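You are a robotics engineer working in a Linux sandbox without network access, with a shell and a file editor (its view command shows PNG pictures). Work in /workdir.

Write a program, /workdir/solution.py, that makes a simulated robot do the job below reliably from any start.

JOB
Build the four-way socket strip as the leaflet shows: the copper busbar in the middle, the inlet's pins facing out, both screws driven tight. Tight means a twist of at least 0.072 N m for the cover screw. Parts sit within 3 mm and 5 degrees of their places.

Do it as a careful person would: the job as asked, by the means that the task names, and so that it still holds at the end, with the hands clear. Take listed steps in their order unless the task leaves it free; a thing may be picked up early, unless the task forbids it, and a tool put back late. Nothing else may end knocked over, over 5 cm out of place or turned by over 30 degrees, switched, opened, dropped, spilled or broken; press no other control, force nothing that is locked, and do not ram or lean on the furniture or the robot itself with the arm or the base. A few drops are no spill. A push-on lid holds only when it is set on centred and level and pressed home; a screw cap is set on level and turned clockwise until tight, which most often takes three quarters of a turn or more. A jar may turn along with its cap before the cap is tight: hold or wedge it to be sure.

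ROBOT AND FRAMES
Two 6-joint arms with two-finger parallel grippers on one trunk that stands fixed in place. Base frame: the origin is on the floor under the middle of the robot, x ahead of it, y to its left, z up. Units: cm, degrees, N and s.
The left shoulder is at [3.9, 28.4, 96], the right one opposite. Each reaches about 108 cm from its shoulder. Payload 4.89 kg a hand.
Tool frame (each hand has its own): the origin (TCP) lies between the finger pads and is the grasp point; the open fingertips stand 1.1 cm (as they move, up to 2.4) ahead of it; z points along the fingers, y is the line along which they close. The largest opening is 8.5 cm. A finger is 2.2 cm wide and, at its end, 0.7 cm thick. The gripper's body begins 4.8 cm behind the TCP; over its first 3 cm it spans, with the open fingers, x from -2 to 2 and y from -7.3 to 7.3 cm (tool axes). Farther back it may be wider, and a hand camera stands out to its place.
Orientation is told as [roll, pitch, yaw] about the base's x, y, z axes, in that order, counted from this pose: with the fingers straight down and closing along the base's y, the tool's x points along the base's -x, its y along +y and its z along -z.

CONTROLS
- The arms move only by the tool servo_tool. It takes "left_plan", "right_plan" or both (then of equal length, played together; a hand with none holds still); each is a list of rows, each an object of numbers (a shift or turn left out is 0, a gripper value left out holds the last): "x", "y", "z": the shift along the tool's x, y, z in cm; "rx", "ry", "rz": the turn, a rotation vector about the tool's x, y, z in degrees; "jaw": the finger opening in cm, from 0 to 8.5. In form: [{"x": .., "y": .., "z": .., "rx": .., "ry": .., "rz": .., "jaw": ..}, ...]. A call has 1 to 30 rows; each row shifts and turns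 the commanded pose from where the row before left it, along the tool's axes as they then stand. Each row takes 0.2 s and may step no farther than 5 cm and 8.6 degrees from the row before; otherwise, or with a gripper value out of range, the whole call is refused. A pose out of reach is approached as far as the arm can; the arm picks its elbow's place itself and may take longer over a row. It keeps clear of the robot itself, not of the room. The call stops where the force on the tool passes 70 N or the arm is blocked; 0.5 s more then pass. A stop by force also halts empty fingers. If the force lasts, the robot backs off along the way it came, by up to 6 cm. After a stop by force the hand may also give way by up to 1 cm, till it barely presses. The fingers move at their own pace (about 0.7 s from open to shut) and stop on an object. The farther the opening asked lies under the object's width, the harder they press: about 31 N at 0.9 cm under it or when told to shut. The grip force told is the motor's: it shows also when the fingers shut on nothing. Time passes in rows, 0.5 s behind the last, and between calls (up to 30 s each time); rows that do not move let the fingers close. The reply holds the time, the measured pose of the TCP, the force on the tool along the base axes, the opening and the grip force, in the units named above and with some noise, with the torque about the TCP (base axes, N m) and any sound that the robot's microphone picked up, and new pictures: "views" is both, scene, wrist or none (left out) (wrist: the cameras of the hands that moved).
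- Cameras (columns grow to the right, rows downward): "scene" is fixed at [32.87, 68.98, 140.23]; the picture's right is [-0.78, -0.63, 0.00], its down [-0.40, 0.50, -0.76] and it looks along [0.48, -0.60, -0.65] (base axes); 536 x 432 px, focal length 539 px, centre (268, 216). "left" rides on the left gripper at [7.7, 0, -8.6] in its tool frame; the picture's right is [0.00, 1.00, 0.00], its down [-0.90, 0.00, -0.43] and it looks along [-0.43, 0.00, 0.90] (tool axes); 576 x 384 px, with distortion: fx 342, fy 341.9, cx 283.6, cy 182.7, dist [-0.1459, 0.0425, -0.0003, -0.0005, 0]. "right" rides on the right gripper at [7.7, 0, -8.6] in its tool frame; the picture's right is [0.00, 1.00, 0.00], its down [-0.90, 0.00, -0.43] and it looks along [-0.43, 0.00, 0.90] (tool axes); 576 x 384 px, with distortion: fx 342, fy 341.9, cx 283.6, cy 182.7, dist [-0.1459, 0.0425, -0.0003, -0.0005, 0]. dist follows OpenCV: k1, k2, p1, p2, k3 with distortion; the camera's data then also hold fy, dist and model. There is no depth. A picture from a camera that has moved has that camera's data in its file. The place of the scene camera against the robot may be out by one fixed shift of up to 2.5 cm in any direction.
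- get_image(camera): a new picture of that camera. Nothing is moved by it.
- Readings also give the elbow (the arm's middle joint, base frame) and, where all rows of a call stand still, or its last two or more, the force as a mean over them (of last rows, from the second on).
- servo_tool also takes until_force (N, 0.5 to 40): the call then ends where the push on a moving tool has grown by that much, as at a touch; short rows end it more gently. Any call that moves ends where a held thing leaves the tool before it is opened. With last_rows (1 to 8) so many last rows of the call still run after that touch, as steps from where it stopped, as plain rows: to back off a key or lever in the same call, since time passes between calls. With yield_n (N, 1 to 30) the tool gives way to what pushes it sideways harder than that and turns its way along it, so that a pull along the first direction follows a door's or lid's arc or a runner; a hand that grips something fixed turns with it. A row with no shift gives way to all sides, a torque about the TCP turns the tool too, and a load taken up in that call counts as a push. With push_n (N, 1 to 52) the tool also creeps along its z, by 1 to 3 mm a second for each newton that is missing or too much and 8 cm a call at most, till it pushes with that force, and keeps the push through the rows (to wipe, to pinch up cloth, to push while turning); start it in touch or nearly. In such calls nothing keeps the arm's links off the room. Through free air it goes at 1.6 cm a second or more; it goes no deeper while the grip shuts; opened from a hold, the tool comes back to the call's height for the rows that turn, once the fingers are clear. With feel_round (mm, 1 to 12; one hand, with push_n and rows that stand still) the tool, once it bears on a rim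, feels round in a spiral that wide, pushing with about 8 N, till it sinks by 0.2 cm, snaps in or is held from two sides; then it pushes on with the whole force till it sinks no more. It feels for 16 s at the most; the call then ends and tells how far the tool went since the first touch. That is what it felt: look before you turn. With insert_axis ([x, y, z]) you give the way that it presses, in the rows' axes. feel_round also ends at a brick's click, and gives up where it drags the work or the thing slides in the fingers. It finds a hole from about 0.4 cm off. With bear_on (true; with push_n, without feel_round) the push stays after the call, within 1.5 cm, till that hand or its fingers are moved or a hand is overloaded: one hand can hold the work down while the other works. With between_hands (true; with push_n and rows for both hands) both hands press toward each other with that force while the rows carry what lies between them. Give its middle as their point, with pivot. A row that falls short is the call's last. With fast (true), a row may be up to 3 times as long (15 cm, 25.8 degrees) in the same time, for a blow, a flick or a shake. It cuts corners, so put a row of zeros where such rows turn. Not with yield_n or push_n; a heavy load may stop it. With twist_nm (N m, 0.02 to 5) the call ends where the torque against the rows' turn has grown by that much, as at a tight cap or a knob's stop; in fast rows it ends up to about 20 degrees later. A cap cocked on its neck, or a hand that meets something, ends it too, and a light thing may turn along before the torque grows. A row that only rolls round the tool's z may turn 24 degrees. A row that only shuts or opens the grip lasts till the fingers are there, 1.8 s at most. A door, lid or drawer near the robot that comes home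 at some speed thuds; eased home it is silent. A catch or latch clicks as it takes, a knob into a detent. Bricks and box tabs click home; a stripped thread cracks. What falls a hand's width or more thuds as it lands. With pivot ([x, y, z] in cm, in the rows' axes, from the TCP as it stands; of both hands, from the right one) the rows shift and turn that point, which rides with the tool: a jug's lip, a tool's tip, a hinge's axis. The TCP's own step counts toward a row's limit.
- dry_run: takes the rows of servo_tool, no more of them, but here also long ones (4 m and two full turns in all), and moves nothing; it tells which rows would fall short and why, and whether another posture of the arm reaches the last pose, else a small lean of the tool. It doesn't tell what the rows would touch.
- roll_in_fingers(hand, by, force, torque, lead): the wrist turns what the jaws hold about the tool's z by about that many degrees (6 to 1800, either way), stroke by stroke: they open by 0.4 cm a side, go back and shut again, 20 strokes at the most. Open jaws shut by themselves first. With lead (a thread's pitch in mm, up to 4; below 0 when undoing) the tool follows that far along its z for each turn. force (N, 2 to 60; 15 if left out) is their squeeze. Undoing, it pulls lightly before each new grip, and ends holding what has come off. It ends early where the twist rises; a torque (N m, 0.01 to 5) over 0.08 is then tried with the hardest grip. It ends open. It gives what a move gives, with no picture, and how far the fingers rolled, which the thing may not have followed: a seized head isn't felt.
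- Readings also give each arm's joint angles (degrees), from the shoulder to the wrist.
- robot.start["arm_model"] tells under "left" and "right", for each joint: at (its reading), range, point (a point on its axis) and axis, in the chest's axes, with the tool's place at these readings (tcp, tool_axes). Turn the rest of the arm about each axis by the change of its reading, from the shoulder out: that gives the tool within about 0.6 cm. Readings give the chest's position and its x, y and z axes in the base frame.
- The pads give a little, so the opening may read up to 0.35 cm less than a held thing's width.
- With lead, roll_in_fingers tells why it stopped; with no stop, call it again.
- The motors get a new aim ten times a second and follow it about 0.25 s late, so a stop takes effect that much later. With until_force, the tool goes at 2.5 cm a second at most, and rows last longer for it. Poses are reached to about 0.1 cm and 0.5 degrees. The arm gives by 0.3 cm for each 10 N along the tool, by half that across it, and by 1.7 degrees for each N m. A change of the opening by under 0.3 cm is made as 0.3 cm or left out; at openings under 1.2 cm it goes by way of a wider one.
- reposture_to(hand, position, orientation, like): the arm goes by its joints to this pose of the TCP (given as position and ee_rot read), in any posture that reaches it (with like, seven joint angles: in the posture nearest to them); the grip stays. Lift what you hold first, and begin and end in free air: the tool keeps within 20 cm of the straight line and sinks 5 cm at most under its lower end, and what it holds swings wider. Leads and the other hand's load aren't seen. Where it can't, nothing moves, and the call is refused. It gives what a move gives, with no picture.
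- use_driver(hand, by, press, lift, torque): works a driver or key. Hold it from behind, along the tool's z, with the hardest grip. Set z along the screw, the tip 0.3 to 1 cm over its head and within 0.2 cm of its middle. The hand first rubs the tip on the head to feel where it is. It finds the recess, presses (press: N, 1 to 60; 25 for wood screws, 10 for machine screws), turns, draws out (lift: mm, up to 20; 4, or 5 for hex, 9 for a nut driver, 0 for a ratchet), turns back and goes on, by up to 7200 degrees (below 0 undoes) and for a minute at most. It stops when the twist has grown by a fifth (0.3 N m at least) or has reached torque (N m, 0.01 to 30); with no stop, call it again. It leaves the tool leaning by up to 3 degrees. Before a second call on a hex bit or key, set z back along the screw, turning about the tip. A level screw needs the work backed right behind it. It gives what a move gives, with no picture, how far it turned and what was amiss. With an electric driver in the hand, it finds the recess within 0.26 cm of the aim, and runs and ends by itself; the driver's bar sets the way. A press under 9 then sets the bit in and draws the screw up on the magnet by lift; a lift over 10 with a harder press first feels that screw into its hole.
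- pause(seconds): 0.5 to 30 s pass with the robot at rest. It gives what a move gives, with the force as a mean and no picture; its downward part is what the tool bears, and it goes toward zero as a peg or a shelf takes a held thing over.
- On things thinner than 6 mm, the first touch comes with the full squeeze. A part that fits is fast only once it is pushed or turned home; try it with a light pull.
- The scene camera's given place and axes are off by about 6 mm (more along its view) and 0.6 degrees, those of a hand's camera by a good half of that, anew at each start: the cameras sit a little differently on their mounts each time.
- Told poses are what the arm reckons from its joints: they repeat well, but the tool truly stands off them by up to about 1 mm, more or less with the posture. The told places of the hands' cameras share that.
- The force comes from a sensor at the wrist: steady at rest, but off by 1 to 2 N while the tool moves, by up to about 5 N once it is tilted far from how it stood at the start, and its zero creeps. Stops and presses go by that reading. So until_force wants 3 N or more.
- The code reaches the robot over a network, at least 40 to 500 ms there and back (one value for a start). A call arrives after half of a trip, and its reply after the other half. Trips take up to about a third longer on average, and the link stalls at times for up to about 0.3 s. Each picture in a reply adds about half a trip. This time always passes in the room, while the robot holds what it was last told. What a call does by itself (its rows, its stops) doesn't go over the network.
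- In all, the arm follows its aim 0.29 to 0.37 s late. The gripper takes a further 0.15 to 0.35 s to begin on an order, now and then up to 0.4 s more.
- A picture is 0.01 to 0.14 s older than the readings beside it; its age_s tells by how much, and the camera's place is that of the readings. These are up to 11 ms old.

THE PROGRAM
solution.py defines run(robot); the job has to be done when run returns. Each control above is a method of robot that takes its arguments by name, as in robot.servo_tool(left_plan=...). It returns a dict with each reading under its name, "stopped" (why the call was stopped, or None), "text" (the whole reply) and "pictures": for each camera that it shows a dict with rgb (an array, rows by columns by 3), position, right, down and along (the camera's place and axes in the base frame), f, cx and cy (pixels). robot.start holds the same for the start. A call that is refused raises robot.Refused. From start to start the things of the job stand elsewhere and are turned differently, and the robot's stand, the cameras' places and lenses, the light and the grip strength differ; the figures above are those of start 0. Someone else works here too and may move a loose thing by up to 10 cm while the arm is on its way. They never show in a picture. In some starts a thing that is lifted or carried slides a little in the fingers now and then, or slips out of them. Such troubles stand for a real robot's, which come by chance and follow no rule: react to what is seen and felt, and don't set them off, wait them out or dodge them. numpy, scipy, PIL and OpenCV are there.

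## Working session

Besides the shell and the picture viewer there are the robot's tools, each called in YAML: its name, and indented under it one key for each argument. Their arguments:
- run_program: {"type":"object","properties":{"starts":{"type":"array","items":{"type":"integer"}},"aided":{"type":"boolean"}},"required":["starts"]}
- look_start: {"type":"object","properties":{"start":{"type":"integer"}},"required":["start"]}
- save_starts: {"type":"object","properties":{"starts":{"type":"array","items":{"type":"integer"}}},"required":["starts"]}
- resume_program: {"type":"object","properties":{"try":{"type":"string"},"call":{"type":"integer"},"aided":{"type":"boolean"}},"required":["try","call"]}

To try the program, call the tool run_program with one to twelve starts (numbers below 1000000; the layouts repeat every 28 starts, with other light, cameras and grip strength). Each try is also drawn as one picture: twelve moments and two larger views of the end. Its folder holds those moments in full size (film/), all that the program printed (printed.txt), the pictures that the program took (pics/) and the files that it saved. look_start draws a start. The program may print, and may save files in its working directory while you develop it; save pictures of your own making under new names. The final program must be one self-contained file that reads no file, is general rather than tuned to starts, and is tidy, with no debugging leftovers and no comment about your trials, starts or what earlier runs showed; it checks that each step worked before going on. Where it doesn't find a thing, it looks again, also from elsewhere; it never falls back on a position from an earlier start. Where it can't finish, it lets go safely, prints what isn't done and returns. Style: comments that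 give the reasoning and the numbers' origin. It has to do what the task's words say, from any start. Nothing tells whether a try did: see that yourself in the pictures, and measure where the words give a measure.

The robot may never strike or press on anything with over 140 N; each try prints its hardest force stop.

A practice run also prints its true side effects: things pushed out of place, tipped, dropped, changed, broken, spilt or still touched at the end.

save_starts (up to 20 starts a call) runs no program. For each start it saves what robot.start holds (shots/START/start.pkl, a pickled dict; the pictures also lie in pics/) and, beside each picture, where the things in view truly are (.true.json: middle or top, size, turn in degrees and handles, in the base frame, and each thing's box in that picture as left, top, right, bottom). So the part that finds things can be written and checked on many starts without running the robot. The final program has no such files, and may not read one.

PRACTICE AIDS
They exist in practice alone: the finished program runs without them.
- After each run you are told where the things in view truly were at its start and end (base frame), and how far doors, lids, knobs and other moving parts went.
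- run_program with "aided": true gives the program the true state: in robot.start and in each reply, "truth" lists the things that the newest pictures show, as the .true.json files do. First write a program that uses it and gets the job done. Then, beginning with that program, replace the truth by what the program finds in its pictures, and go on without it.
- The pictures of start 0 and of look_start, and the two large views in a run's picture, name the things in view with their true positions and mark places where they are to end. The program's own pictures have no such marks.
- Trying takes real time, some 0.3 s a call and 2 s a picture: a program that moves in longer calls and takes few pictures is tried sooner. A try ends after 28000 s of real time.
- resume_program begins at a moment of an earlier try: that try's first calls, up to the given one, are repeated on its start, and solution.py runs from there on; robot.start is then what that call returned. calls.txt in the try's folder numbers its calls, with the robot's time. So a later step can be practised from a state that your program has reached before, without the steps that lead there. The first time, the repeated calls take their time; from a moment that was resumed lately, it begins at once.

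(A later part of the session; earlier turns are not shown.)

```bash
cd /workdir && cat src/50_hands.py src/60_bench.py
```

```text
# ---------------------------------------------------------------------------------------------
# The hands
# ---------------------------------------------------------------------------------------------


class Setback(Exception):
    """A step went wrong; looking again and trying anew may mend it."""


def tool_pose(point, yaw, tilt=0.0):
    """Fingers that close level, leaning about that line; a positive tilt lifts the camera."""
    return flat(*point, yaw) @ pose(turn=(0, tilt, 0)) @ FINGERS_DOWN


def yaw_and_tilt(T):
    return math.degrees(math.atan2(-T[0, 1], T[1, 1])), math.degrees(math.atan2(T[2, 0], -T[2, 2]))


def hand_boxes(opening):
    """The whole hand in its tool frame: fingers, body, housing, the box on that, and the camera."""
    return finger_boxes(opening) + [(oblong(4, 14.8), -9.5, -4.7), (oblong(8, 8), -20, -9.5),
                                    (oblong(2.6, 4, -4.3), -11.8, -8), (oblong(4, 4.6, 8), -11.3, -8)]


@functools.cache
def hand_points(opening):
    """Points all over the hand's skin, closer together toward the fingertips."""
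    points = []
    for outline, back, front in hand_boxes(opening):
        spacing = 0.3 if front > 0 else 0.6 if front > -4 else 1.2
        (x0, y0), (x1, y1) = outline.min(0), outline.max(0)
        lines = [np.linspace(a, b, 2 + int((b - a) / spacing)) for a, b in ((x0, x1), (y0, y1), (back, front))]
        block = np.stack(np.meshgrid(*lines, indexing="ij"), -1)
        skin = np.ones(block.shape[:3], bool)
        skin[1:-1, 1:-1, 1:-1] = False
        points.append(block[skin])
    return np.vstack(points)


class Hand:
    """One arm with its gripper and camera. Link lengths and the wrist's range are the arm model's."""

    STRETCH = 81.7  # upper arm and forearm in line
    ROLL_LIMIT = 170  # the last joint turns 175 degrees either way

    def __init__(self, robot, name):
        self.robot, self.name, self.side = robot, name, 1 if name == "left" else -1
        self.shoulder = np.array([6.0, 42.0 * self.side, 96.0])
        self.park = tool_pose((42, 48 * self.side, 106), 0)
        self.pads = np.eye(4)  # in the tool's frame: where they last gripped, with the axes that were level then
        self.note(robot.start)
        camera = robot.start["pictures"][name]
        self.mount = inverse(self.pose) @ framed(camera["right"], camera["down"], camera["along"], camera["position"])

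    def note(self, reply):
        self.pose = pose(reply[f"{self.name}_position"])
        self.pose[:3, :3] = Rotation.from_euler("xyz", reply[f"{self.name}_ee_rot"], degrees=True).as_matrix()
        self.pose = self.pose @ FINGERS_DOWN
        self.opening = reply[f"{self.name}_grip_width"]
        self.force = np.array(reply[f"{self.name}_force"])
        return reply

    def call(self, control, **arguments):
        try:
            return self.note(getattr(self.robot, control)(**arguments))
        except self.robot.Refused as refusal:
            raise Setback(str(refusal)) from refusal

    @property
    def is_out(self):
        return length(self.pose[:3, 3] - self.park[:3, 3]) > 5

    def posture(self, T):
        """For a tool pose: how much farther the arm could stretch, the last joint's angle, and the
        middles of the wrist's three joints."""
        last = T[:3, 3] - 24.2 * T[:3, 2]
        out = (last - self.shoulder)[:2]
        bearing = math.atan2(out[1], out[0]) + self.side * math.asin(min(1, 13.4 / length(out)))
        normal = np.array([-math.sin(bearing), math.cos(bearing), 0])  # of the plane in which the arm bends
        (x, y, z), (nx, ny, _) = T[:3, 2], normal
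        axis = unit((-z * ny, z * nx, x * ny - y * nx))  # at right angles to the tool's z and to that normal
        middle = last - 10 * axis
        first = middle + 13.4 * self.side * normal
        roll = math.degrees(math.atan2(axis @ T[:3, 1], -axis @ T[:3, 0]))
        return self.STRETCH - length(first - self.shoulder), roll, np.array([last, middle, first])

    def reaches(self, T, spare=0.8):
        slack, roll, _ = self.posture(T)
        return spare < slack < 55 and abs(roll) < self.ROLL_LIMIT - 3 * spare

    def can_work_at(self, T):
        """Is it in reach, with the jaws level and the wrist well above the bench?"""
        return abs(T[2, 1]) < 0.3 and abs(yaw_and_tilt(T)[1]) < 62 and self.reaches(T)

    def within_reach(self, T):
        """T, drawn level toward the shoulder as far as need be."""
        for _ in range(4):
            T = shifted(T, max(0, 0.6 - self.posture(T)[0]) * unit((self.shoulder - T[:3, 3]) * (1, 1, 0)))
        return T

    def play(self, poses, jaw=None, views="none", **options):
        """Goes through the poses. Only a touch that was asked for may stop it."""
        for first in range(0, len(poses), 30):
            chunk = poses[first:first + 30]
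            steps = [inverse(a) @ b for a, b in zip([self.pose] + chunk, chunk)]
            rows = [dict(zip(("x", "y", "z", "rx", "ry", "rz"), map(float, np.r_[step[:3, 3], rotvec(step)])))
                    for step in steps]
            if jaw is not None and first == 0:
                rows[0]["jaw"] = float(np.clip(jaw, 0, 8.5))
            reply = self.call("servo_tool", **{f"{self.name}_plan": rows}, views=views, **options)
            if reply["stopped"]:
                if not options or "left the tool" in reply["stopped"]:
                    raise Setback(reply["stopped"])
                break
        return reply

    def go(self, *goals, step=2.0, **options):
        """Goes in straight lines; the last row stands still, so that the pose is read at rest."""
        poses = [self.pose]
        for goal in goals:
            way = inverse(poses[-1]) @ goal
            count = max(1, math.ceil(length(way[:3, 3]) / step), math.ceil(length(rotvec(way)) / 8))
            poses += on_the_way(poses[-1], goal, count)
        return self.play(poses[1:] + poses[-1:], **options)

    def touch(self, goal, force=5.0, step=0.08):
        """Goes toward the goal until something resists, and tells whether something did."""
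        return bool(self.go(goal, step=step, until_force=force)["stopped"])

    def lower(self, goal, beyond, step=0.1):
        """Goes down to the goal and a little beyond, slowly at the end, unless something resists."""
        return self.touch(raised(goal, 1.0), 8, 0.5) or self.touch(raised(goal, -beyond), 5, step)

    def descend(self, *goals):
        """Goes down a way that should be free, and backs off if it is not."""
        if self.go(*goals, step=0.5, until_force=8)["stopped"]:
            self.rise(2)
            raise Setback("the hand met something on its way down")

    def rise(self, by):
        self.go(raised(self.pose, 0.6 * by), self.within_reach(raised(self.pose, by)), step=0.9)

    def settle(self, goal, radius):
        """Brings the tool over the goal to within 0.3 mm, and points `radius` from it nearly as well.

        The joints stick on short moves, so every correction comes down afresh from 1 cm above,
        and since each arrival scatters, later corrections are averaged with the earlier ones.
        """
        for trial in range(1, 6):
            shift, turn = goal[:3, 3] - self.pose[:3, 3], rotvec(goal @ inverse(self.pose))
            if length(shift[:2]) < 0.03 and abs(shift[2]) < 0.2 and length(turn) < min(0.35, 3 / radius):
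                return
            share = 1 / max(1, trial - 1)
            target = shifted(turned(self.pose, turn * share, self.pose[:3, 3]), shift * share)
            self.descend(raised(target, 1), target)

    def set_jaw(self, opening):
        self.play([self.pose], jaw=opening)

    def grip(self):
        self.set_jaw(0)
        self.pads = pose((0, 0, tip_reach(self.opening) - 0.5), (0, yaw_and_tilt(self.pose)[1], 0))

    def back_off(self, by):
        self.go(self.pose @ pose((0, 0, -by)))

    def look(self):
        return View(self.play([self.pose], views="wrist")["pictures"][self.name], self)


# ---------------------------------------------------------------------------------------------
# The bench and what is known to be on it
# ---------------------------------------------------------------------------------------------

BENCH_TOP = 74.0
ROOM = np.array([[40.0, 130.0], [-90.0, 90.0]])  # the part of the floor plan that is mapped
WORK_AREA = np.array([[50.0, 114.0], [-75.0, 65.0]])  # all that the arms reach of the bench
CELL = 0.1
STRAYING = 10  # how far someone else may move a thing
STOCK = ([BASE, COVER, RACK, DRIVER_BLOCK, SCREW_BLOCK, DRIVER, COPPER, BRASS, BRASS] + 4 * [INSERT] + 4 * [SHUTTER]
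         + [ROCKER, INLET, CUTOUT, SURGE_BLOCK, LENS, SCREW, SCREW])
LOADED = (BASE, DRIVER_BLOCK)  # things stand loose in these, so they are rather slid than lifted


class Thing:
    """A thing whose pose follows its holder: a hand, another thing or None. It is lost until seen."""

    def __init__(self, kind):
        self.kind, self.holder, self.local, self.lost = kind, None, np.eye(4), True
        self.first_taken_at = None
        self.missed_with = []  # tool poses at which it escaped the jaws

    def put(self, T, holder=None):
        self.holder, self.local, self.lost = holder, inverse(holder.pose) @ T if holder else T, False

    def lose(self):
        self.put(self.pose)
        self.lost = True

    @property
    def pose(self):
        return self.holder.pose @ self.local if self.holder else self.local

    @property
    def middle(self):
        return apply(self.pose, self.kind.middle)

    @property
    def root(self):
        """The thing at the bottom of the stack that this one is part of."""
        return self.holder.root if isinstance(self.holder, Thing) else self

    def rides_on(self, holder):
        return self.holder is holder or isinstance(self.holder, Thing) and self.holder.rides_on(holder)


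def cells_of(points):
    """Index of the map's cells under these points."""
    return tuple(np.clip(np.round((points[..., k] - low) / CELL).astype(int), 0, round((high - low) / CELL) - 1)
                 for k, (low, high) in enumerate(ROOM))


def round_kernel(radius, cell=CELL):
    size = 2 * round(radius / cell) + 1
    return cv2.getStructuringElement(cv2.MORPH_ELLIPSE, (size, size))


def clash(kind, T, other):
    """Would a thing of that kind at T take up the same room as the other one? Pockets don't count."""
    def inside(a, at_a, b, at_b):
        core = 0.8 * a.points[::5] + 0.2 * a.middle
        return b.contains(apply(inverse(at_b) @ at_a, np.vstack([core, 0.5 * (core + a.middle)]))).mean() > 0.15
    pair = {kind, other.kind}
    if T[2, 3] > BENCH_TOP + 0.2 and (pair & {BASE, RACK, DRIVER_BLOCK, COVER} or pair == {INSERT, SHUTTER}):
        return False
    return inside(kind, T, other.kind, other.pose) or inside(other.kind, other.pose, kind, T)


class Obstacles:
    """The height of everything on the bench, widened by margins."""

    UNDER_JOINT = np.c_[np.vstack([disc(12), disc(6)]), np.full(40, -6)]  # the wrist's joints are 12 cm thick

    def __init__(self, heights):
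        self.heights, self.widened = heights, {}

    def clear_of(self, points, margin, gap):
        if margin not in self.widened:
            self.widened[margin] = cv2.dilate(self.heights, round_kernel(margin))
        return (points[:, 2] > self.widened[margin][cells_of(points)] + gap).all()

    def admit(self, hand, T, opening, margin, gap):
        """Is there room for the hand at T, and for its wrist?"""
        return (self.clear_of(apply(T, hand_points(round(opening, 1))), margin, gap)
                and self.clear_of((hand.posture(T)[2][:, None] + self.UNDER_JOINT).reshape(-1, 3), 0.75, 1))


class Bench:
    def __init__(self):
        self.stock = [Thing(kind) for kind in STOCK]
        self.on_mat = np.ones(np.round(np.ptp(ROOM, axis=1) / CELL).astype(int), bool)
        self.clutter = np.full(self.on_mat.shape, BENCH_TOP - 0.2, np.float32)  # fingertips may graze the mat

    @property
    def things(self):
        return [thing for thing in self.stock if not thing.root.lost]

    @property
    def lost(self):
        return [thing for thing in self.stock if thing.lost]

    def all(self, kind):
        return [thing for thing in self.stock if thing.kind is kind]

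    def carried_by(self, holder):
        """The things that move with a hand or a thing, the thing itself included."""
        return [thing for thing in self.stock if thing is holder or thing.rides_on(holder)]

    def others(self, *but):
        """Kind and pose of the things, but for these and what they carry."""
        left_out = [thing for holder in but for thing in self.carried_by(holder)]
        return [(thing.kind, thing.pose) for thing in self.things if thing not in left_out]

    def shape_of(self, thing):
        """A thing's shape together with what stands in it."""
        parts = [(part.kind, inverse(thing.pose) @ part.pose) for part in self.stock
                 if part.rides_on(thing) and part.kind is not SCREW]
        return assembled(thing.kind, tuple((kind, *np.round([*T[:3, 3], yaw_of(T)], 2)) for kind, T in parts))

    def floor(self, points):
        """The bench's height at these points, and NaN beside it."""
        return np.where(self.on_mat[cells_of(points)], BENCH_TOP, np.nan)

    def map_room(self, views):
        """Maps how far the mat goes, and what stands on it besides the known things (leaflet, bins)."""
        cell = 0.5
        grid = grid_over(ROOM, cell)
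        signs = paint_signs(views, np.dstack([grid, np.full(grid.shape[:2], BENCH_TOP)]), [PAINT_NUMBER["mat"]], ())
        mat = cv2.morphologyEx(np.uint8(np.fmax.reduce(signs) > 0.5), cv2.MORPH_OPEN, round_kernel(1, cell))
        outline = cv2.fillConvexPoly(np.zeros_like(mat), cv2.convexHull(cv2.findNonZero(mat)), 1)
        known = cv2.dilate(self.heights(bare=True), round_kernel(1.5))[cells_of(grid)] > BENCH_TOP
        unknown = np.uint8((mat == 0) & ~known & (np.cumsum(outline, axis=0) > 0))
        unknown = cv2.morphologyEx(unknown, cv2.MORPH_OPEN, round_kernel(3, cell))
        # Only a thing's foot shows where it stands. It is taken to rise from there as steeply as
        # the leaflet does, the tallest of them.
        rise = np.zeros(mat.shape, np.float32)
        for row in range(1, len(rise)):
            rise[row] = unknown[row] * np.minimum(rise[row - 1] + 3 * cell, 28)
        inner = cv2.erode(outline, round_kernel(1, cell), borderValue=0)
        size = self.on_mat.shape[::-1]
        self.on_mat = cv2.resize(inner, size, interpolation=cv2.INTER_NEAREST) > 0
        self.clutter = BENCH_TOP - 0.2 + cv2.resize(rise, size, interpolation=cv2.INTER_NEAREST)

    def heights(self, but=(), bare=False):
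        """The map of the known things; unless `bare`, also of the clutter and of where lost things may be."""
        heights = np.zeros_like(self.clutter)
        prisms = [apply(T, corners) for kind, T in self.others(*but) for corners in kind.corners]
        for thing in () if bare else self.lost:
            around = (apply(thing.pose, thing.kind.hull)[:, None, :2] + disc(2 * STRAYING)).reshape(-1, 2)
            prisms.append(np.c_[around, np.full(len(around), BENCH_TOP + 4.5)])
        for corners in sorted(prisms, key=lambda corners: corners[:, 2].max()):
            outline = np.round((corners[:, :2] - ROOM[:, 0])[:, ::-1] * 16 / CELL).astype(np.int32)
            cv2.fillConvexPoly(heights, cv2.convexHull(outline), float(corners[:, 2].max()), shift=4)
        return heights if bare else np.maximum(heights, self.clutter)

    def obstacles(self, *but):
        return Obstacles(self.heights(but))

    def room_around(self, *but):
        """For each cell, the distance to the nearest thing or to the mat's edge."""
        free = np.uint8(self.on_mat & (self.heights(but) <= BENCH_TOP))
        return cv2.distanceTransform(free, cv2.DIST_L2, 5) * CELL

    def free_places(self, thing, rest, yaws, cost, enough=3.5):
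        """For each yaw the most open place for a thing, allowing for `cost` of its outline's points.

        Gives (merit, pose), best first. Room counts up to `enough`; upright fingers can use 3.5 cm.
        """
        grid, room = grid_over(WORK_AREA, 1.0), self.room_around(thing)
        half = np.ptp(apply(rest, thing.kind.hull), axis=0)[:2] / 2
        footprint = np.array([*itertools.product(*(np.linspace(-h, h, 2 + int(h)) for h in half))])
        places = []
        for yaw in yaws:
            points = grid[:, :, None] + footprint @ flat(0, 0, 0, yaw)[:2, :2].T
            free = room[cells_of(points)].min(2)
            merit = np.where(free > 1.1, np.minimum(free, enough) - cost(points), -np.inf)
            merit -= 0.02 * length(grid - thing.middle[:2])
            if thing.kind in LOADED:
                start = apply(thing.pose, np.c_[footprint, np.zeros(len(footprint))])[:, :2]
                way = [room[cells_of(start + share * (points - start))].min(2) for share in np.arange(0.2, 1, 0.2)]
                merit -= 4 * (np.min(way, axis=0) < 1)
            best = np.unravel_index(np.argmax(merit), merit.shape)
            if np.isfinite(merit[best]):
                places.append((merit[best], flat(*grid[best], BENCH_TOP, yaw) @ rest))
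        return sorted(places, key=lambda place: -place[0])

    def review(self, views):
        """Gives up as lost what these views should show plainly but don't."""
        for thing in [thing for thing in self.things if not thing.holder]:
            shape, others = self.shape_of(thing), self.others(thing)
            near = [view for view in views
                    if length(view.camera[:3, 3] - thing.middle) < 35 and view.shows(thing.middle[None], others)[0]]
            if len(near) > 1 and fit(shape, thing.pose, near, ON_BENCH, others, 0.5)[1] < 0.15:
                thing.lose()

    def take_stock(self, views, area=WORK_AREA, least=0.27, fallen=False):
        """Seeks the lost things in these views; `fallen` ones also tipped over or on top of others.

        Large things come first, so that they are no longer mistaken for small ones.
        """
        for kind in dict.fromkeys(thing.kind for thing in self.lost):
            self._accept(kind, self._in_holder(kind, views), 0.25 if kind is DRIVER else 0.45)
            lost = [thing for thing in self.all(kind) if thing.lost]
            if lost:
                shape, others = self.shape_of(lost[0]), self.others()
                fits = search(shape, kind.rests[:None if fallen else 1], views, area, self.floor, others, len(lost) + 5)
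                # A freer fit is always a little better, hence the handicap.
                fits += [(quality - 0.08, T) for quality, T in (self._on_others(shape, lost, views, area) if fallen else ())]
                # The leaflet has long white edges and grey drawings, so more is asked of the cover and the base.
                self._accept(kind, fits, max(least, 0.42) if kind in (BASE, COVER) else least)

    def _on_others(self, shape, lost, views, area):
        """Fits in any pose: where the lost things were last, and on or against other things."""
        others, tops = self.others(), cv2.dilate(self.heights(bare=True), round_kernel(0.4))
        tops = np.where(cv2.dilate(tops, round_kernel(1.5)) > 0, np.maximum(tops, BENCH_TOP), np.nan)
        fits = search(shape, lost[0].kind.rests, views, area, lambda points: tops[cells_of(points)], others, 3, ANY_POSE)
        for thing, doubt in itertools.product(lost, (0, 0.7)):
            T, quality = fit(shape, thing.pose, views, ANY_POSE, others, doubt)
            fits.append((quality * judge(shape, T, views, others), T))
        return fits

    def is_supported(self, kind, T):
        """Would it neither float nor be sunk in the bench at T?"""
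        points = apply(T, kind.points)
        gaps = points[:, 2] - np.maximum(cv2.dilate(self.heights(bare=True), round_kernel(0.4))[cells_of(points)], BENCH_TOP)
        return points[:, 2].min() > BENCH_TOP - 0.3 and gaps.min() < 0.4

    def _accept(self, kind, fits, least):
        """Gives the lost things of that kind the best of these places at which they can be."""
        for quality, T in sorted(fits, key=lambda found: -found[0]):
            thing = next((thing for thing in self.all(kind) if thing.lost), None)
            if (thing and quality > least and self.is_supported(kind, T)
                    and not any(clash(kind, T, other) for other in self.things)):
                thing.put(T, self.all(DRIVER_BLOCK)[0] if kind is DRIVER and T[2, 2] > 0.9 else None)
                thing.quality = quality  # DEV

    def _in_holder(self, kind, views):
        """Fits of the screwdriver in its block, or of a busbar in the rack."""
        def tried(shape, T):
            return fit(shape, T, views, ON_BENCH, self.others(), doubt=0.6)[::-1]

        fits = []
        for holder in self.things:
            if kind is DRIVER and holder.kind is DRIVER_BLOCK:
                fits += [tried(DRIVER, holder.pose @ flat(0, 0, BLOCK_FLOOR, yaw)) for yaw in (0, 30)]
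            if kind in (COPPER, BRASS) and holder.kind is RACK:
                for y in RACK_GROOVES:
                    metals = {metal: tried(metal, holder.pose @ pose((0, y, POCKET_FLOOR))) for metal in (COPPER, BRASS)}
                    fits += [metals[kind]] * (metals[kind] is max(metals.values(), key=lambda found: found[0]))
        return fits
```

```bash
cd /workdir && cat src/70_grasps.py src/80_worker.py
```

```text
# ---------------------------------------------------------------------------------------------
# Choosing a grasp
# ---------------------------------------------------------------------------------------------

UPRIGHT = (0, -10, 10, -20, 20)  # tilts at which the camera still judges a seat well
ANY_TILT = (0, -15, 15, -25, 25, -35, 35, -42, 42, -47, 47, 55)
RELEASE = 0.55  # by which the jaws open to let go; a change under 0.3 is not made truly
SKEWS = (-15, 15, -30, 30, -45, 45, -60, 60)
DEPTHS = (0.45, 0.52, 0.7, 0.85, 1.0, 1.3, 1.7, 2.2, 2.8, 3.5)  # of the fingertips under a handle's top
PAD = np.array([(x, 0, -back) for x in np.arange(-1.05, 1.1, 0.1) for back in np.arange(0.05, 3.7, 0.1)])


class Grasp(NamedTuple):
    hand: Hand
    tool: np.ndarray  # in the thing's frame as it lies
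    held: np.ndarray  # the thing in the tool's frame, once the jaws have squared it
    width: float
    opening: float  # on the way in
    goal: np.ndarray


@functools.cache
def pad_places(half_length, deepest, tilt, depths):
    """Ways to lay a pad on a face that it may go down by `deepest`.

    Each is (merit, place of the pad's tip along the face and in height over its top). The merit
    grows with the area touched, up to the 4 square cm beyond which the grip is no firmer.
    """
    pad, places = apply(tool_pose((0, 0, 0), 0, tilt), PAD)[:, ::2], []
    for depth in sorted({min(depth, deepest) for depth in depths}):
        height = 1.1 * abs(math.sin(math.radians(tilt))) - depth
        on = pad[pad[:, 1] + height < 0, 0]
        for share in (0, -0.35, 0.35, -0.7, 0.7) if len(on) else ():
            along = share * half_length - on.mean()
            area = 0.01 * np.sum(np.abs(on + along) < half_length)
            if area > min(0.3, 0.25 * half_length * deepest):
                places.append((0.5 * math.log(min(area, 4)) - 0.6 * abs(share), along, height))
    return places


def holds(thing, tilts, skews):
    """Ways to grip a thing as it lies, best first: (merit, tool pose, width, normal of the gripped faces)."""
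    T, found = thing.pose, []
    underside = apply(T, thing.kind.hull)[:, 2].min()
    most_level = min(abs((T @ frame)[2, 1]) for frame, _ in thing.kind.handles)
    for rank, (frame, size) in enumerate(thing.kind.handles):
        frame = T @ frame
        if abs(frame[2, 1]) > min(most_level + 0.15, 0.5):
            continue
        centre, yaw = frame[:3, 3], yaw_and_tilt(frame)[0]
        half_length, half_height = (np.abs(axis @ frame[:3, :3]) @ size / 2 for axis in (flat(0, 0, 0, yaw)[:3, 0], UP))
        low = centre[2] + half_height - underside < 0.9  # a screw is taken with the fingertips on the mat
        foot, top = ((underside + 0.02, centre[2] + 0.1) if low
                     else (max(centre[2] - half_height, underside + 0.25), centre[2] + half_height))
        off_balance = length((centre - thing.middle)[:2]) + 0.1 * (rank > 0) + 10 * abs(frame[2, 1])
        for tilt, flip, skew in itertools.product(tilts, (0, 180), skews):
            lean = tool_pose((0, 0, 0), yaw + flip + skew, tilt)
            missed = sum(length(rotvec(inverse(lean) @ tool)) < 12 for tool in thing.missed_with)
            # Jaws that come askew meet the thing while they are wider open, and so stand higher.
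            first_met = min(8.5, (size[1] + 2.2 * math.sin(math.radians(abs(skew)))) / math.cos(math.radians(skew)))
            depths = DEPTHS[-1:] if low else [d for d in DEPTHS if d > 0.44 + tip_reach(size[1]) - tip_reach(first_met)]
            for merit, along, height in pad_places(round(half_length, 2), round(top - foot, 2), tilt, tuple(depths)):
                tip = tool_pose((along, 0, top + height), 0, tilt) @ pose((0, 0, -tip_reach(size[1])))
                found.append((merit - 0.12 * off_balance - (tilt / 50) ** 2 - abs(skew) / 30 - missed,
                              flat(*centre[:2], 0, yaw + flip + skew) @ tip, size[1], frame[:3, 1] * (-1 if flip else 1)))
    return sorted(found, key=lambda hold: -hold[0])


def plan_grasp(bench, hands, thing, goals, tilts=ANY_TILT, skews=(0,), tightest=0.3, tilt_cost=0.0):
    """The best grasp with which a hand can take the thing and leave it at one of the goals.

    With a skew the jaws come at the thing askew and square it as they shut, which lets a leaning
    hand reach farther. `tightest` is the least room that the fingers need at the goal.
    """
    with_it, without_it = bench.obstacles(), bench.obstacles(thing)
    best, best_merit = None, -np.inf

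    def room(obstacles, hand, T, opening, least):
        """A bonus of up to 0.5 for the room around the hand; minus infinity if it has none."""
        return next((bonus for margin, gap, bonus in ((0.75, 0.12, 0.5), (0.3, 0.12, 0.35), (0.1, 0.12, 0.25), (0, 0, 0))
                     if margin >= least and obstacles.admit(hand, T, opening, margin, gap)), -np.inf)

    for merit, tool, width, normal in holds(thing, tilts, skews):
        if merit + 1.1 < best_merit:
            break
        able = [hand for hand in hands if hand.reaches(tool)]
        if not able or not without_it.admit(able[0], tool, width, 0.1, 0.12):
            continue
        squaring = turn_between(normal, tool[:3, 1])
        held = inverse(tool) @ turned(thing.pose, squaring, apply(tool, tip_reach(width) * UP))
        slacks = (2.5, 4, 6) if length(squaring) > 10 else (2, 1.4, 0.9)
        for hand in able:
            openings = [width + slack for slack in slacks if width + slack < 8.6]
            bonus, opening = max((room(with_it, hand, tool, opening, 0.3), opening) for opening in openings)
            for goal in goals:
                there = goal @ inverse(held)
                total = merit + bonus - tilt_cost * abs(yaw_and_tilt(there)[1]) + 0.1 * hand.is_out
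                if total + 0.5 > best_merit and hand.can_work_at(there):
                    total += room(without_it, hand, there, width + RELEASE, tightest)
                    total -= 0.0005 * abs(hand.posture(tool)[1] - hand.posture(there)[1])
                    if total > best_merit:
                        best, best_merit = Grasp(hand, inverse(thing.pose) @ tool, held, width, opening, goal), total
    return best


# ---------------------------------------------------------------------------------------------
# Looking, taking and setting down
# ---------------------------------------------------------------------------------------------

SLIGHT_TURNS = np.array([0, -12, 12, -24, 24])
MEETING_PLACE = (68, 0, BENCH_TOP + 14)  # of the hands: between them, and well inside the bench's edge


class Worker:
    """What the two hands can do on the bench. One works at a time, while the other is parked."""

    def __init__(self, robot):
        self.robot, self.bench = robot, Bench()
        self.hands = [Hand(robot, "left"), Hand(robot, "right")]

    def travel(self, hand, goal, jaw=None):
        """Takes the hand from a pose above the things to another, as low as there is room."""
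        for other in self.hands:
            if other is not hand and other.is_out and goal is not hand.park and not self.bench.carried_by(other):
                self.travel(other, other.park)
        load = self.bench.carried_by(hand)
        obstacles, start = self.bench.obstacles(*self.hands), hand.pose
        carried = np.vstack([np.empty((0, 3))] + [apply(inverse(start) @ t.pose, t.kind.points[::3]) for t in load])
        (yaw, tilt), (end_yaw, end_tilt) = yaw_and_tilt(start), yaw_and_tilt(goal)
        short = wrap(end_yaw - yaw)
        for height, turn in itertools.product(BENCH_TOP + np.arange(8, 44, 4), (short, short - math.copysign(360, short))):
            stations = np.array([[*start[:3, 3], yaw, tilt], [*start[:2, 3], max(start[2, 3], height), yaw, tilt],
                                 [*goal[:2, 3], max(goal[2, 3], height), yaw + turn, end_tilt],
                                 [*goal[:3, 3], yaw + turn, end_tilt]])
            legs = []
            for a, b in zip(stations, stations[1:]):
                count = math.ceil(max(length((b - a)[:3]) / 3.2, length((b - a)[3:]) / 6.5))
                legs.append([hand.within_reach(tool_pose(s[:3], *s[3:])) for s in np.linspace(a, b, count + 1)[1:]])
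            rolls = [hand.posture(T)[1] for T in [start] + sum(legs, [])]
            limit = max(hand.ROLL_LIMIT, abs(rolls[0])) + 3
            if (np.abs(np.diff(rolls, append=rolls[-1])) < 90).all() and max(map(abs, rolls)) < limit and all(
                    obstacles.admit(hand, T, opening, 1.5, 1.0) and obstacles.clear_of(apply(T, carried), 1.5, 1.0)
                    for T in legs[1] for opening in {hand.opening, jaw or hand.opening}):
                hand.go(*sum(legs, [])[:-1], goal, step=4.5, jaw=jaw)
                return
        raise Setback("there is no free way for the hand")

    def viewpoints(self, hand, point, distance):
        """Poses from which the hand's camera looks at a point."""
        obstacles = self.bench.obstacles()
        for yaw, tilt in itertools.product(range(-180, 180, 30), (0, -20, 20, 40)):
            T = tool_pose((0, 0, 0), yaw, tilt)
            T = shifted(T, point - apply(T @ hand.mount, distance * UP))
            if hand.reaches(T, 2) and obstacles.admit(hand, T, 8.5, 1.5, 2.5):
                yield T

    def look_round(self, point, count, distance, hands=None):
        """Views of a point from sides as different as can be reached."""
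        for distance in distance + np.arange(0, 30, 5):
            poses, hand = max((([*self.viewpoints(hand, point, distance)], hand) for hand in hands or self.hands),
                              key=lambda found: len(found[0]) + 5 * found[1].is_out)
            if len(poses) >= 2 * count:
                break
        chosen = []
        for _ in range(min(count, len(poses))):
            chosen.append(max(poses, key=lambda T: min([length(rotvec(inverse(T) @ other)) for other in chosen] + [100])
                              - 0.1 * length(rotvec(inverse(T) @ hand.pose))))
        chosen.sort(key=lambda T: hand.posture(T)[1] * (1 if hand.posture(hand.pose)[1] < 0 else -1))
        views = []
        for T in chosen:
            self.travel(hand, T, jaw=8.5)
            views.append(hand.look())
        return views

    def overview(self, aside=0):
        """Views of the whole bench from 30 cm above it, four from each hand."""
        views = []
        for hand in self.hands:
            outer, inner = (36, 10) if hand.side > 0 else (-44, -16)
            for x, y, tilt in ((61, outer, 0), (61, inner, 0), (81, inner, -6), (81, outer, -6)):
                T = tool_pose((x - abs(aside) / 3, y + aside, BENCH_TOP + 30), -aside, tilt)
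                self.travel(hand, hand.within_reach(T), jaw=8.5)
                views.append(hand.look())
        return views

    def look_for(self, things, least):
        """Seeks each thing from close by, around the place where it was last."""
        for thing in things:
            thing.lose()
            middle = np.r_[np.clip(thing.middle[:2], *WORK_AREA.T), BENCH_TOP]
            views = self.look_round(middle, 3, 22 + thing.kind.radius / 2)
            self.bench.review(views)
            area = middle[:2, None] + np.array([-1, 1]) * (STRAYING + 3 + thing.kind.radius)
            self.bench.take_stock(views, area, least, fallen=True)
            self.note("looked for", thing.kind.name, least, thing.lost or (_f(thing.quality), _f(thing.pose)), [t.kind.name for t in self.bench.lost])  # DEV

    def search_bench(self):
        """Seeks the lost things all over the bench, from other places each time."""
        for aside in (0, 10, -10):
            sought = self.bench.lost
            if sought:
                self.bench.take_stock(self.overview(aside), fallen=True)
                self.look_for([thing for thing in sought if not thing.lost], 0.3)
        self.bench.stock = [thing for thing in self.bench.stock if not (thing.lost and thing.kind in (RACK, SCREW_BLOCK))]
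        if self.bench.lost:
            raise Setback(f"the {self.bench.lost[0].kind.name} is nowhere to be seen")

    def find_lost(self):
        self.look_for(self.bench.lost, 0.42)
        self.search_bench()

    def confirm(self, thing, views):
        """Corrects a thing's pose by these views, and tells whether it still is about where it was."""
        kind, before, others = thing.kind, thing.pose, self.bench.others(thing)
        start = right_way_round(kind, before, views, others)
        fits = [fit(self.bench.shape_of(thing), start, views, ON_BENCH, others, doubt) for doubt in (0, 0.7)]
        T, quality = max(fits, key=lambda found: found[1] - 0.1 * length((found[0] - start)[:3, 3]))
        self.note("confirm", kind.name, quality, inverse(before) @ T, *[f[1] for f in fits])  # DEV
        if quality < 0.3:
            thing.lose()
            raise Setback(f"the {kind.name} is no longer where it was")
        if kind is LENS and T[2, 2] > 0.9:  # it is round, so its yaw means nothing
            T = T @ flat(0, 0, 0, yaw_of(before) - yaw_of(T))
        thing.put(right_way_round(kind, T, views, others))
        return length((T - before)[:3, 3]) < 0.8 and length(rotvec(inverse(before) @ thing.pose)) < 12

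    def take(self, thing, grasp, lift=True):
        """Picks a thing up, unless a last look shows it elsewhere. Tells whether it did."""
        hand = grasp.hand
        self.travel(hand, hand.within_reach(raised(thing.pose @ grasp.tool, 7)), jaw=grasp.opening)
        if not self.confirm(thing.root, [hand.look()]):
            return False
        target = thing.pose @ grasp.tool
        on_mat = apply(target, hand_points(round(grasp.width, 1)))[:, 2].min() < BENCH_TOP + 0.1
        thing.missed_with.append(target)  # until it proves good
        hand.go(raised(target, 4.5))
        hand.lower(target, *((0.3, 0.1) if on_mat else (0, 0.2)))
        if hand.pose[2, 3] > target[2, 3] + 0.25:
            thing.root.lose()
            raise Setback(f"the fingers met something on the way to the {thing.kind.name}")
        hand.grip()
        if thing.first_taken_at is None:
            thing.first_taken_at = thing.pose
        # The jaws centre and square the thing; its other offsets stay as they were on the bench.
        miss = target[:3, :3].T @ ((target - hand.pose)[:3, 3] * (1, 1, not on_mat))
        thing.put(hand.pose @ pose(miss * (1, 0, 1)) @ grasp.held, hand)
        self.note("gripped", thing.kind.name, hand.opening, grasp.width, inverse(hand.pose) @ target)  # DEV
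        if lift:
            hand.rise(9 if thing.kind is DRIVER else 4.5)
        if not max(0.08, grasp.width - 0.35) < hand.opening < grasp.width + 0.6:
            raise Setback(f"the {thing.kind.name} is not in the jaws as it should be")
        thing.missed_with.clear()
        return True

    def fetch(self, thing, plan, hands):
        """Gets a thing into one of these hands with a grasp made by `plan`, moving it first if none suits."""
        for _ in range(7):
            grasp = plan()
            self.note("plan", thing.kind.name, grasp)  # DEV
            if not grasp:
                self.bring_near(thing.root, plan, hands)
            elif self.take(thing, grasp):
                return grasp
        raise Setback(f"the {thing.kind.name} could not be taken")

    def measure_held(self, thing, view):
        """Finds how a thing sits in the jaws. One view cannot tell which way it has slid, if it has."""
        hand = thing.holder
        T, quality = fit_in_jaws(thing.kind, thing.pose, view, self.bench.others(thing), hand.pose @ hand.pads)
        self.note("held", thing.kind.name, quality, inverse(hand.pose @ hand.pads) @ T @ inverse(thing.pose) @ hand.pose @ hand.pads)  # DEV
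        if quality < 0.28 or length(apply(T, thing.kind.middle) - thing.middle) > 0.22:
            raise Setback(f"the {thing.kind.name} has slid in the fingers")
        thing.put(T, hand)

    def let_go(self, thing, T, holder=None):
        hand = thing.holder
        hand.set_jaw(hand.opening + RELEASE)
        thing.put(T, holder)
        hand.rise(7)

    def set_down(self, thing, goal):
        hand, target = thing.holder, goal @ inverse(thing.local)
        self.travel(hand, hand.within_reach(raised(target, 4.5)))
        hand.lower(target, 0.8)
        self.note("set down", hand.pose[2, 3] - target[2, 3])  # DEV
        self.let_go(thing, goal)

    def open_places(self, thing, rest, hands, suits=lambda T: True):
        """Places for a thing with room around it, within easy reach of these hands if possible."""
        def beyond_reach(points):
            return 0.5 * sum(np.maximum(length(points.mean(2) - hand.shoulder[:2]) - 84, 0) for hand in hands)

        yaws = yaw_of(thing.pose) + SLIGHT_TURNS if thing.kind in LOADED else range(0, 360, 30)
        for enough in (3.5, 8, 14):  # a leaning hand needs room for its whole length
            places = [T for _, T in self.bench.free_places(thing, rest, yaws, beyond_reach, enough) if suits(T)]
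            if places:
                break
        return places if thing.kind in LOADED else [alike for T in places for alike in thing.kind.alike(T)]

    def put_aside(self, thing):
        """Sets a held thing down on the bench in any way that it can lie."""
        hand, obstacles = thing.holder, self.bench.obstacles(thing)
        for rest in thing.kind.rests:
            for goal in self.open_places(thing, rest, [hand]):
                there = goal @ inverse(thing.local)
                if hand.can_work_at(there) and obstacles.admit(hand, raised(there, 0.5), hand.opening + RELEASE, 0.3, 0):
                    return self.set_down(thing, goal)
        raise Setback(f"there is no place to put the {thing.kind.name} down")

    def can_slide(self, thing, grasp):
        obstacles = self.bench.obstacles(thing)
        return thing.kind in LOADED and all(
            obstacles.clear_of(apply(T, thing.kind.points), 0.3, 0)
            and obstacles.admit(grasp.hand, T @ inverse(grasp.held), grasp.width, 0.3, 0.12)
            for T in on_the_way(thing.pose, grasp.goal, 20))

    def move(self, thing, goals):
        """Takes a thing to one of these poses on the bench; tells whether any grasp allows that."""
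        for skews in ((0,), SKEWS) if goals else ():
            grasp = plan_grasp(self.bench, self.hands, thing, goals, ANY_TILT, skews)
            if not grasp:
                continue
            slides = self.can_slide(thing, grasp)
            tips_over = angle_between(thing.pose[2, :3], grasp.goal[2, :3]) > 30
            self.note("move", thing.kind.name, grasp, slides)  # DEV
            if not self.take(thing, grasp, lift=not slides):
                return True
            if slides:
                grasp.hand.go(grasp.goal @ inverse(thing.local), step=0.8)
                self.let_go(thing, grasp.goal)
            else:
                self.set_down(thing, grasp.goal)
            if tips_over:
                self.look_for([thing], 0.3)
                self.search_bench()
            return True
        return False

    def meeting(self, thing, taker):
        """Where a long thing, held by its side, can be taken by its top: the hands lean toward each other.

        Gives the giver's pose, the taker's in the thing's frame, and the width that the taker grips.
        """
        giver, found = thing.holder, []
        for yaw, lean, flip, (frame, size) in itertools.product(range(0, 360, 20), (-45, 45), (0, 180), thing.kind.handles):
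            T = flat(*MEETING_PLACE, yaw) @ pose(turn=lean * X) @ pose(-thing.kind.middle)
            grip = frame @ tool_pose((0, 0, tip_reach(size[1]) - 0.1 * size[2]), flip)
            poses = {giver: T @ inverse(thing.local), taker: T @ grip}
            if frame[2, 2] > 0.9 and all(hand.reaches(at, 5) and at[2, 2] < -0.5 and at[1, 2] * hand.side < -0.5
                                         for hand, at in poses.items()):
                giving, taking = (apply(at, hand_points(6.0)) for at in poses.values())
                if KDTree(giving).query(taking)[0].min() > 1.5:
                    effort = sum(abs(hand.posture(at)[1]) for hand, at in poses.items()) + 10 * abs(frame[0, 3])
                    found.append((effort, poses[giver], grip, size[1]))
        if not found:
            raise Setback(f"the hands cannot pass the {thing.kind.name} to each other")
        return min(found, key=lambda meeting: meeting[0])[1:]

    def hand_over(self, thing):
        giver, kind = thing.holder, thing.kind
        taker = next(hand for hand in self.hands if hand is not giver)
        for last_try in (False, True):
            giving, grip, width = self.meeting(thing, taker)
            self.travel(giver, giving)
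            self.travel(taker, thing.pose @ grip @ pose((0, 0, -14)), jaw=min(width + 3, 8.5))
            try:
                taker.back_off(-9)
                views = [taker.look()]
                T, quality = fit(kind, thing.pose, views, (0.3, 0.1, 0.3, 0.1, 8, 0.1), (), 0.7, giver.pose @ giver.pads)
                self.note("offered", quality, inverse(thing.pose) @ T, len(kind.marks) and mark_contrast(kind, T, views, ()))  # DEV
                thing.put(T if quality > 0.3 else thing.pose, giver)
                if len(kind.marks) and mark_contrast(kind, thing.pose, views, ()) < 0.25 and not last_try:
                    thing.put(thing.pose @ turned(np.eye(4), 180 * X, kind.middle), giver)  # that was its underside
                    continue
                taker.go(thing.pose @ grip, step=0.6)
                taker.grip()
                if taker.opening > 0.08:
                    thing.put(thing.pose, taker)
                    return giver.set_jaw(giver.opening + 2)
            finally:
                (taker if thing.holder is giver else giver).back_off(14)
        raise Setback(f"the other hand missed the {kind.name}")

    def stand_up(self, thing):
        """Stands a thing that is too long for the jaws up from its side; tells whether any grasp allows that."""
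        grasp = plan_grasp(self.bench, self.hands, thing, [raised(thing.pose, 8)], UPRIGHT)
        if grasp and self.take(thing, grasp):
            self.hand_over(thing)
            self.put_aside(thing)
            self.look_for([thing], 0.3)
            self.search_bench()
        return grasp is not None

    def bring_near(self, thing, plan, hands):
        """Moves a thing that is too far, hemmed in or tipped over to where `plan` finds a grasp.

        Failing that, it is turned onto a side, from which it may be stood up, or at least brought nearer.
        """
        def suits(goal):
            before = thing.pose
            thing.put(goal)
            grasp = plan()
            thing.put(before)
            return grasp is not None

        if thing.kind in (COPPER, BRASS, COVER) and abs(thing.pose[2, 2]) < 0.5 and self.stand_up(thing):
            return
        usual, *tipped = thing.kind.rests
        if not (self.move(thing, self.open_places(thing, usual, hands, suits))
                or any(self.move(thing, self.open_places(thing, rest, hands)) for rest in tipped)):
            thing.lose()
            raise Setback(f"no hand can take the {thing.kind.name} where it lies")
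```

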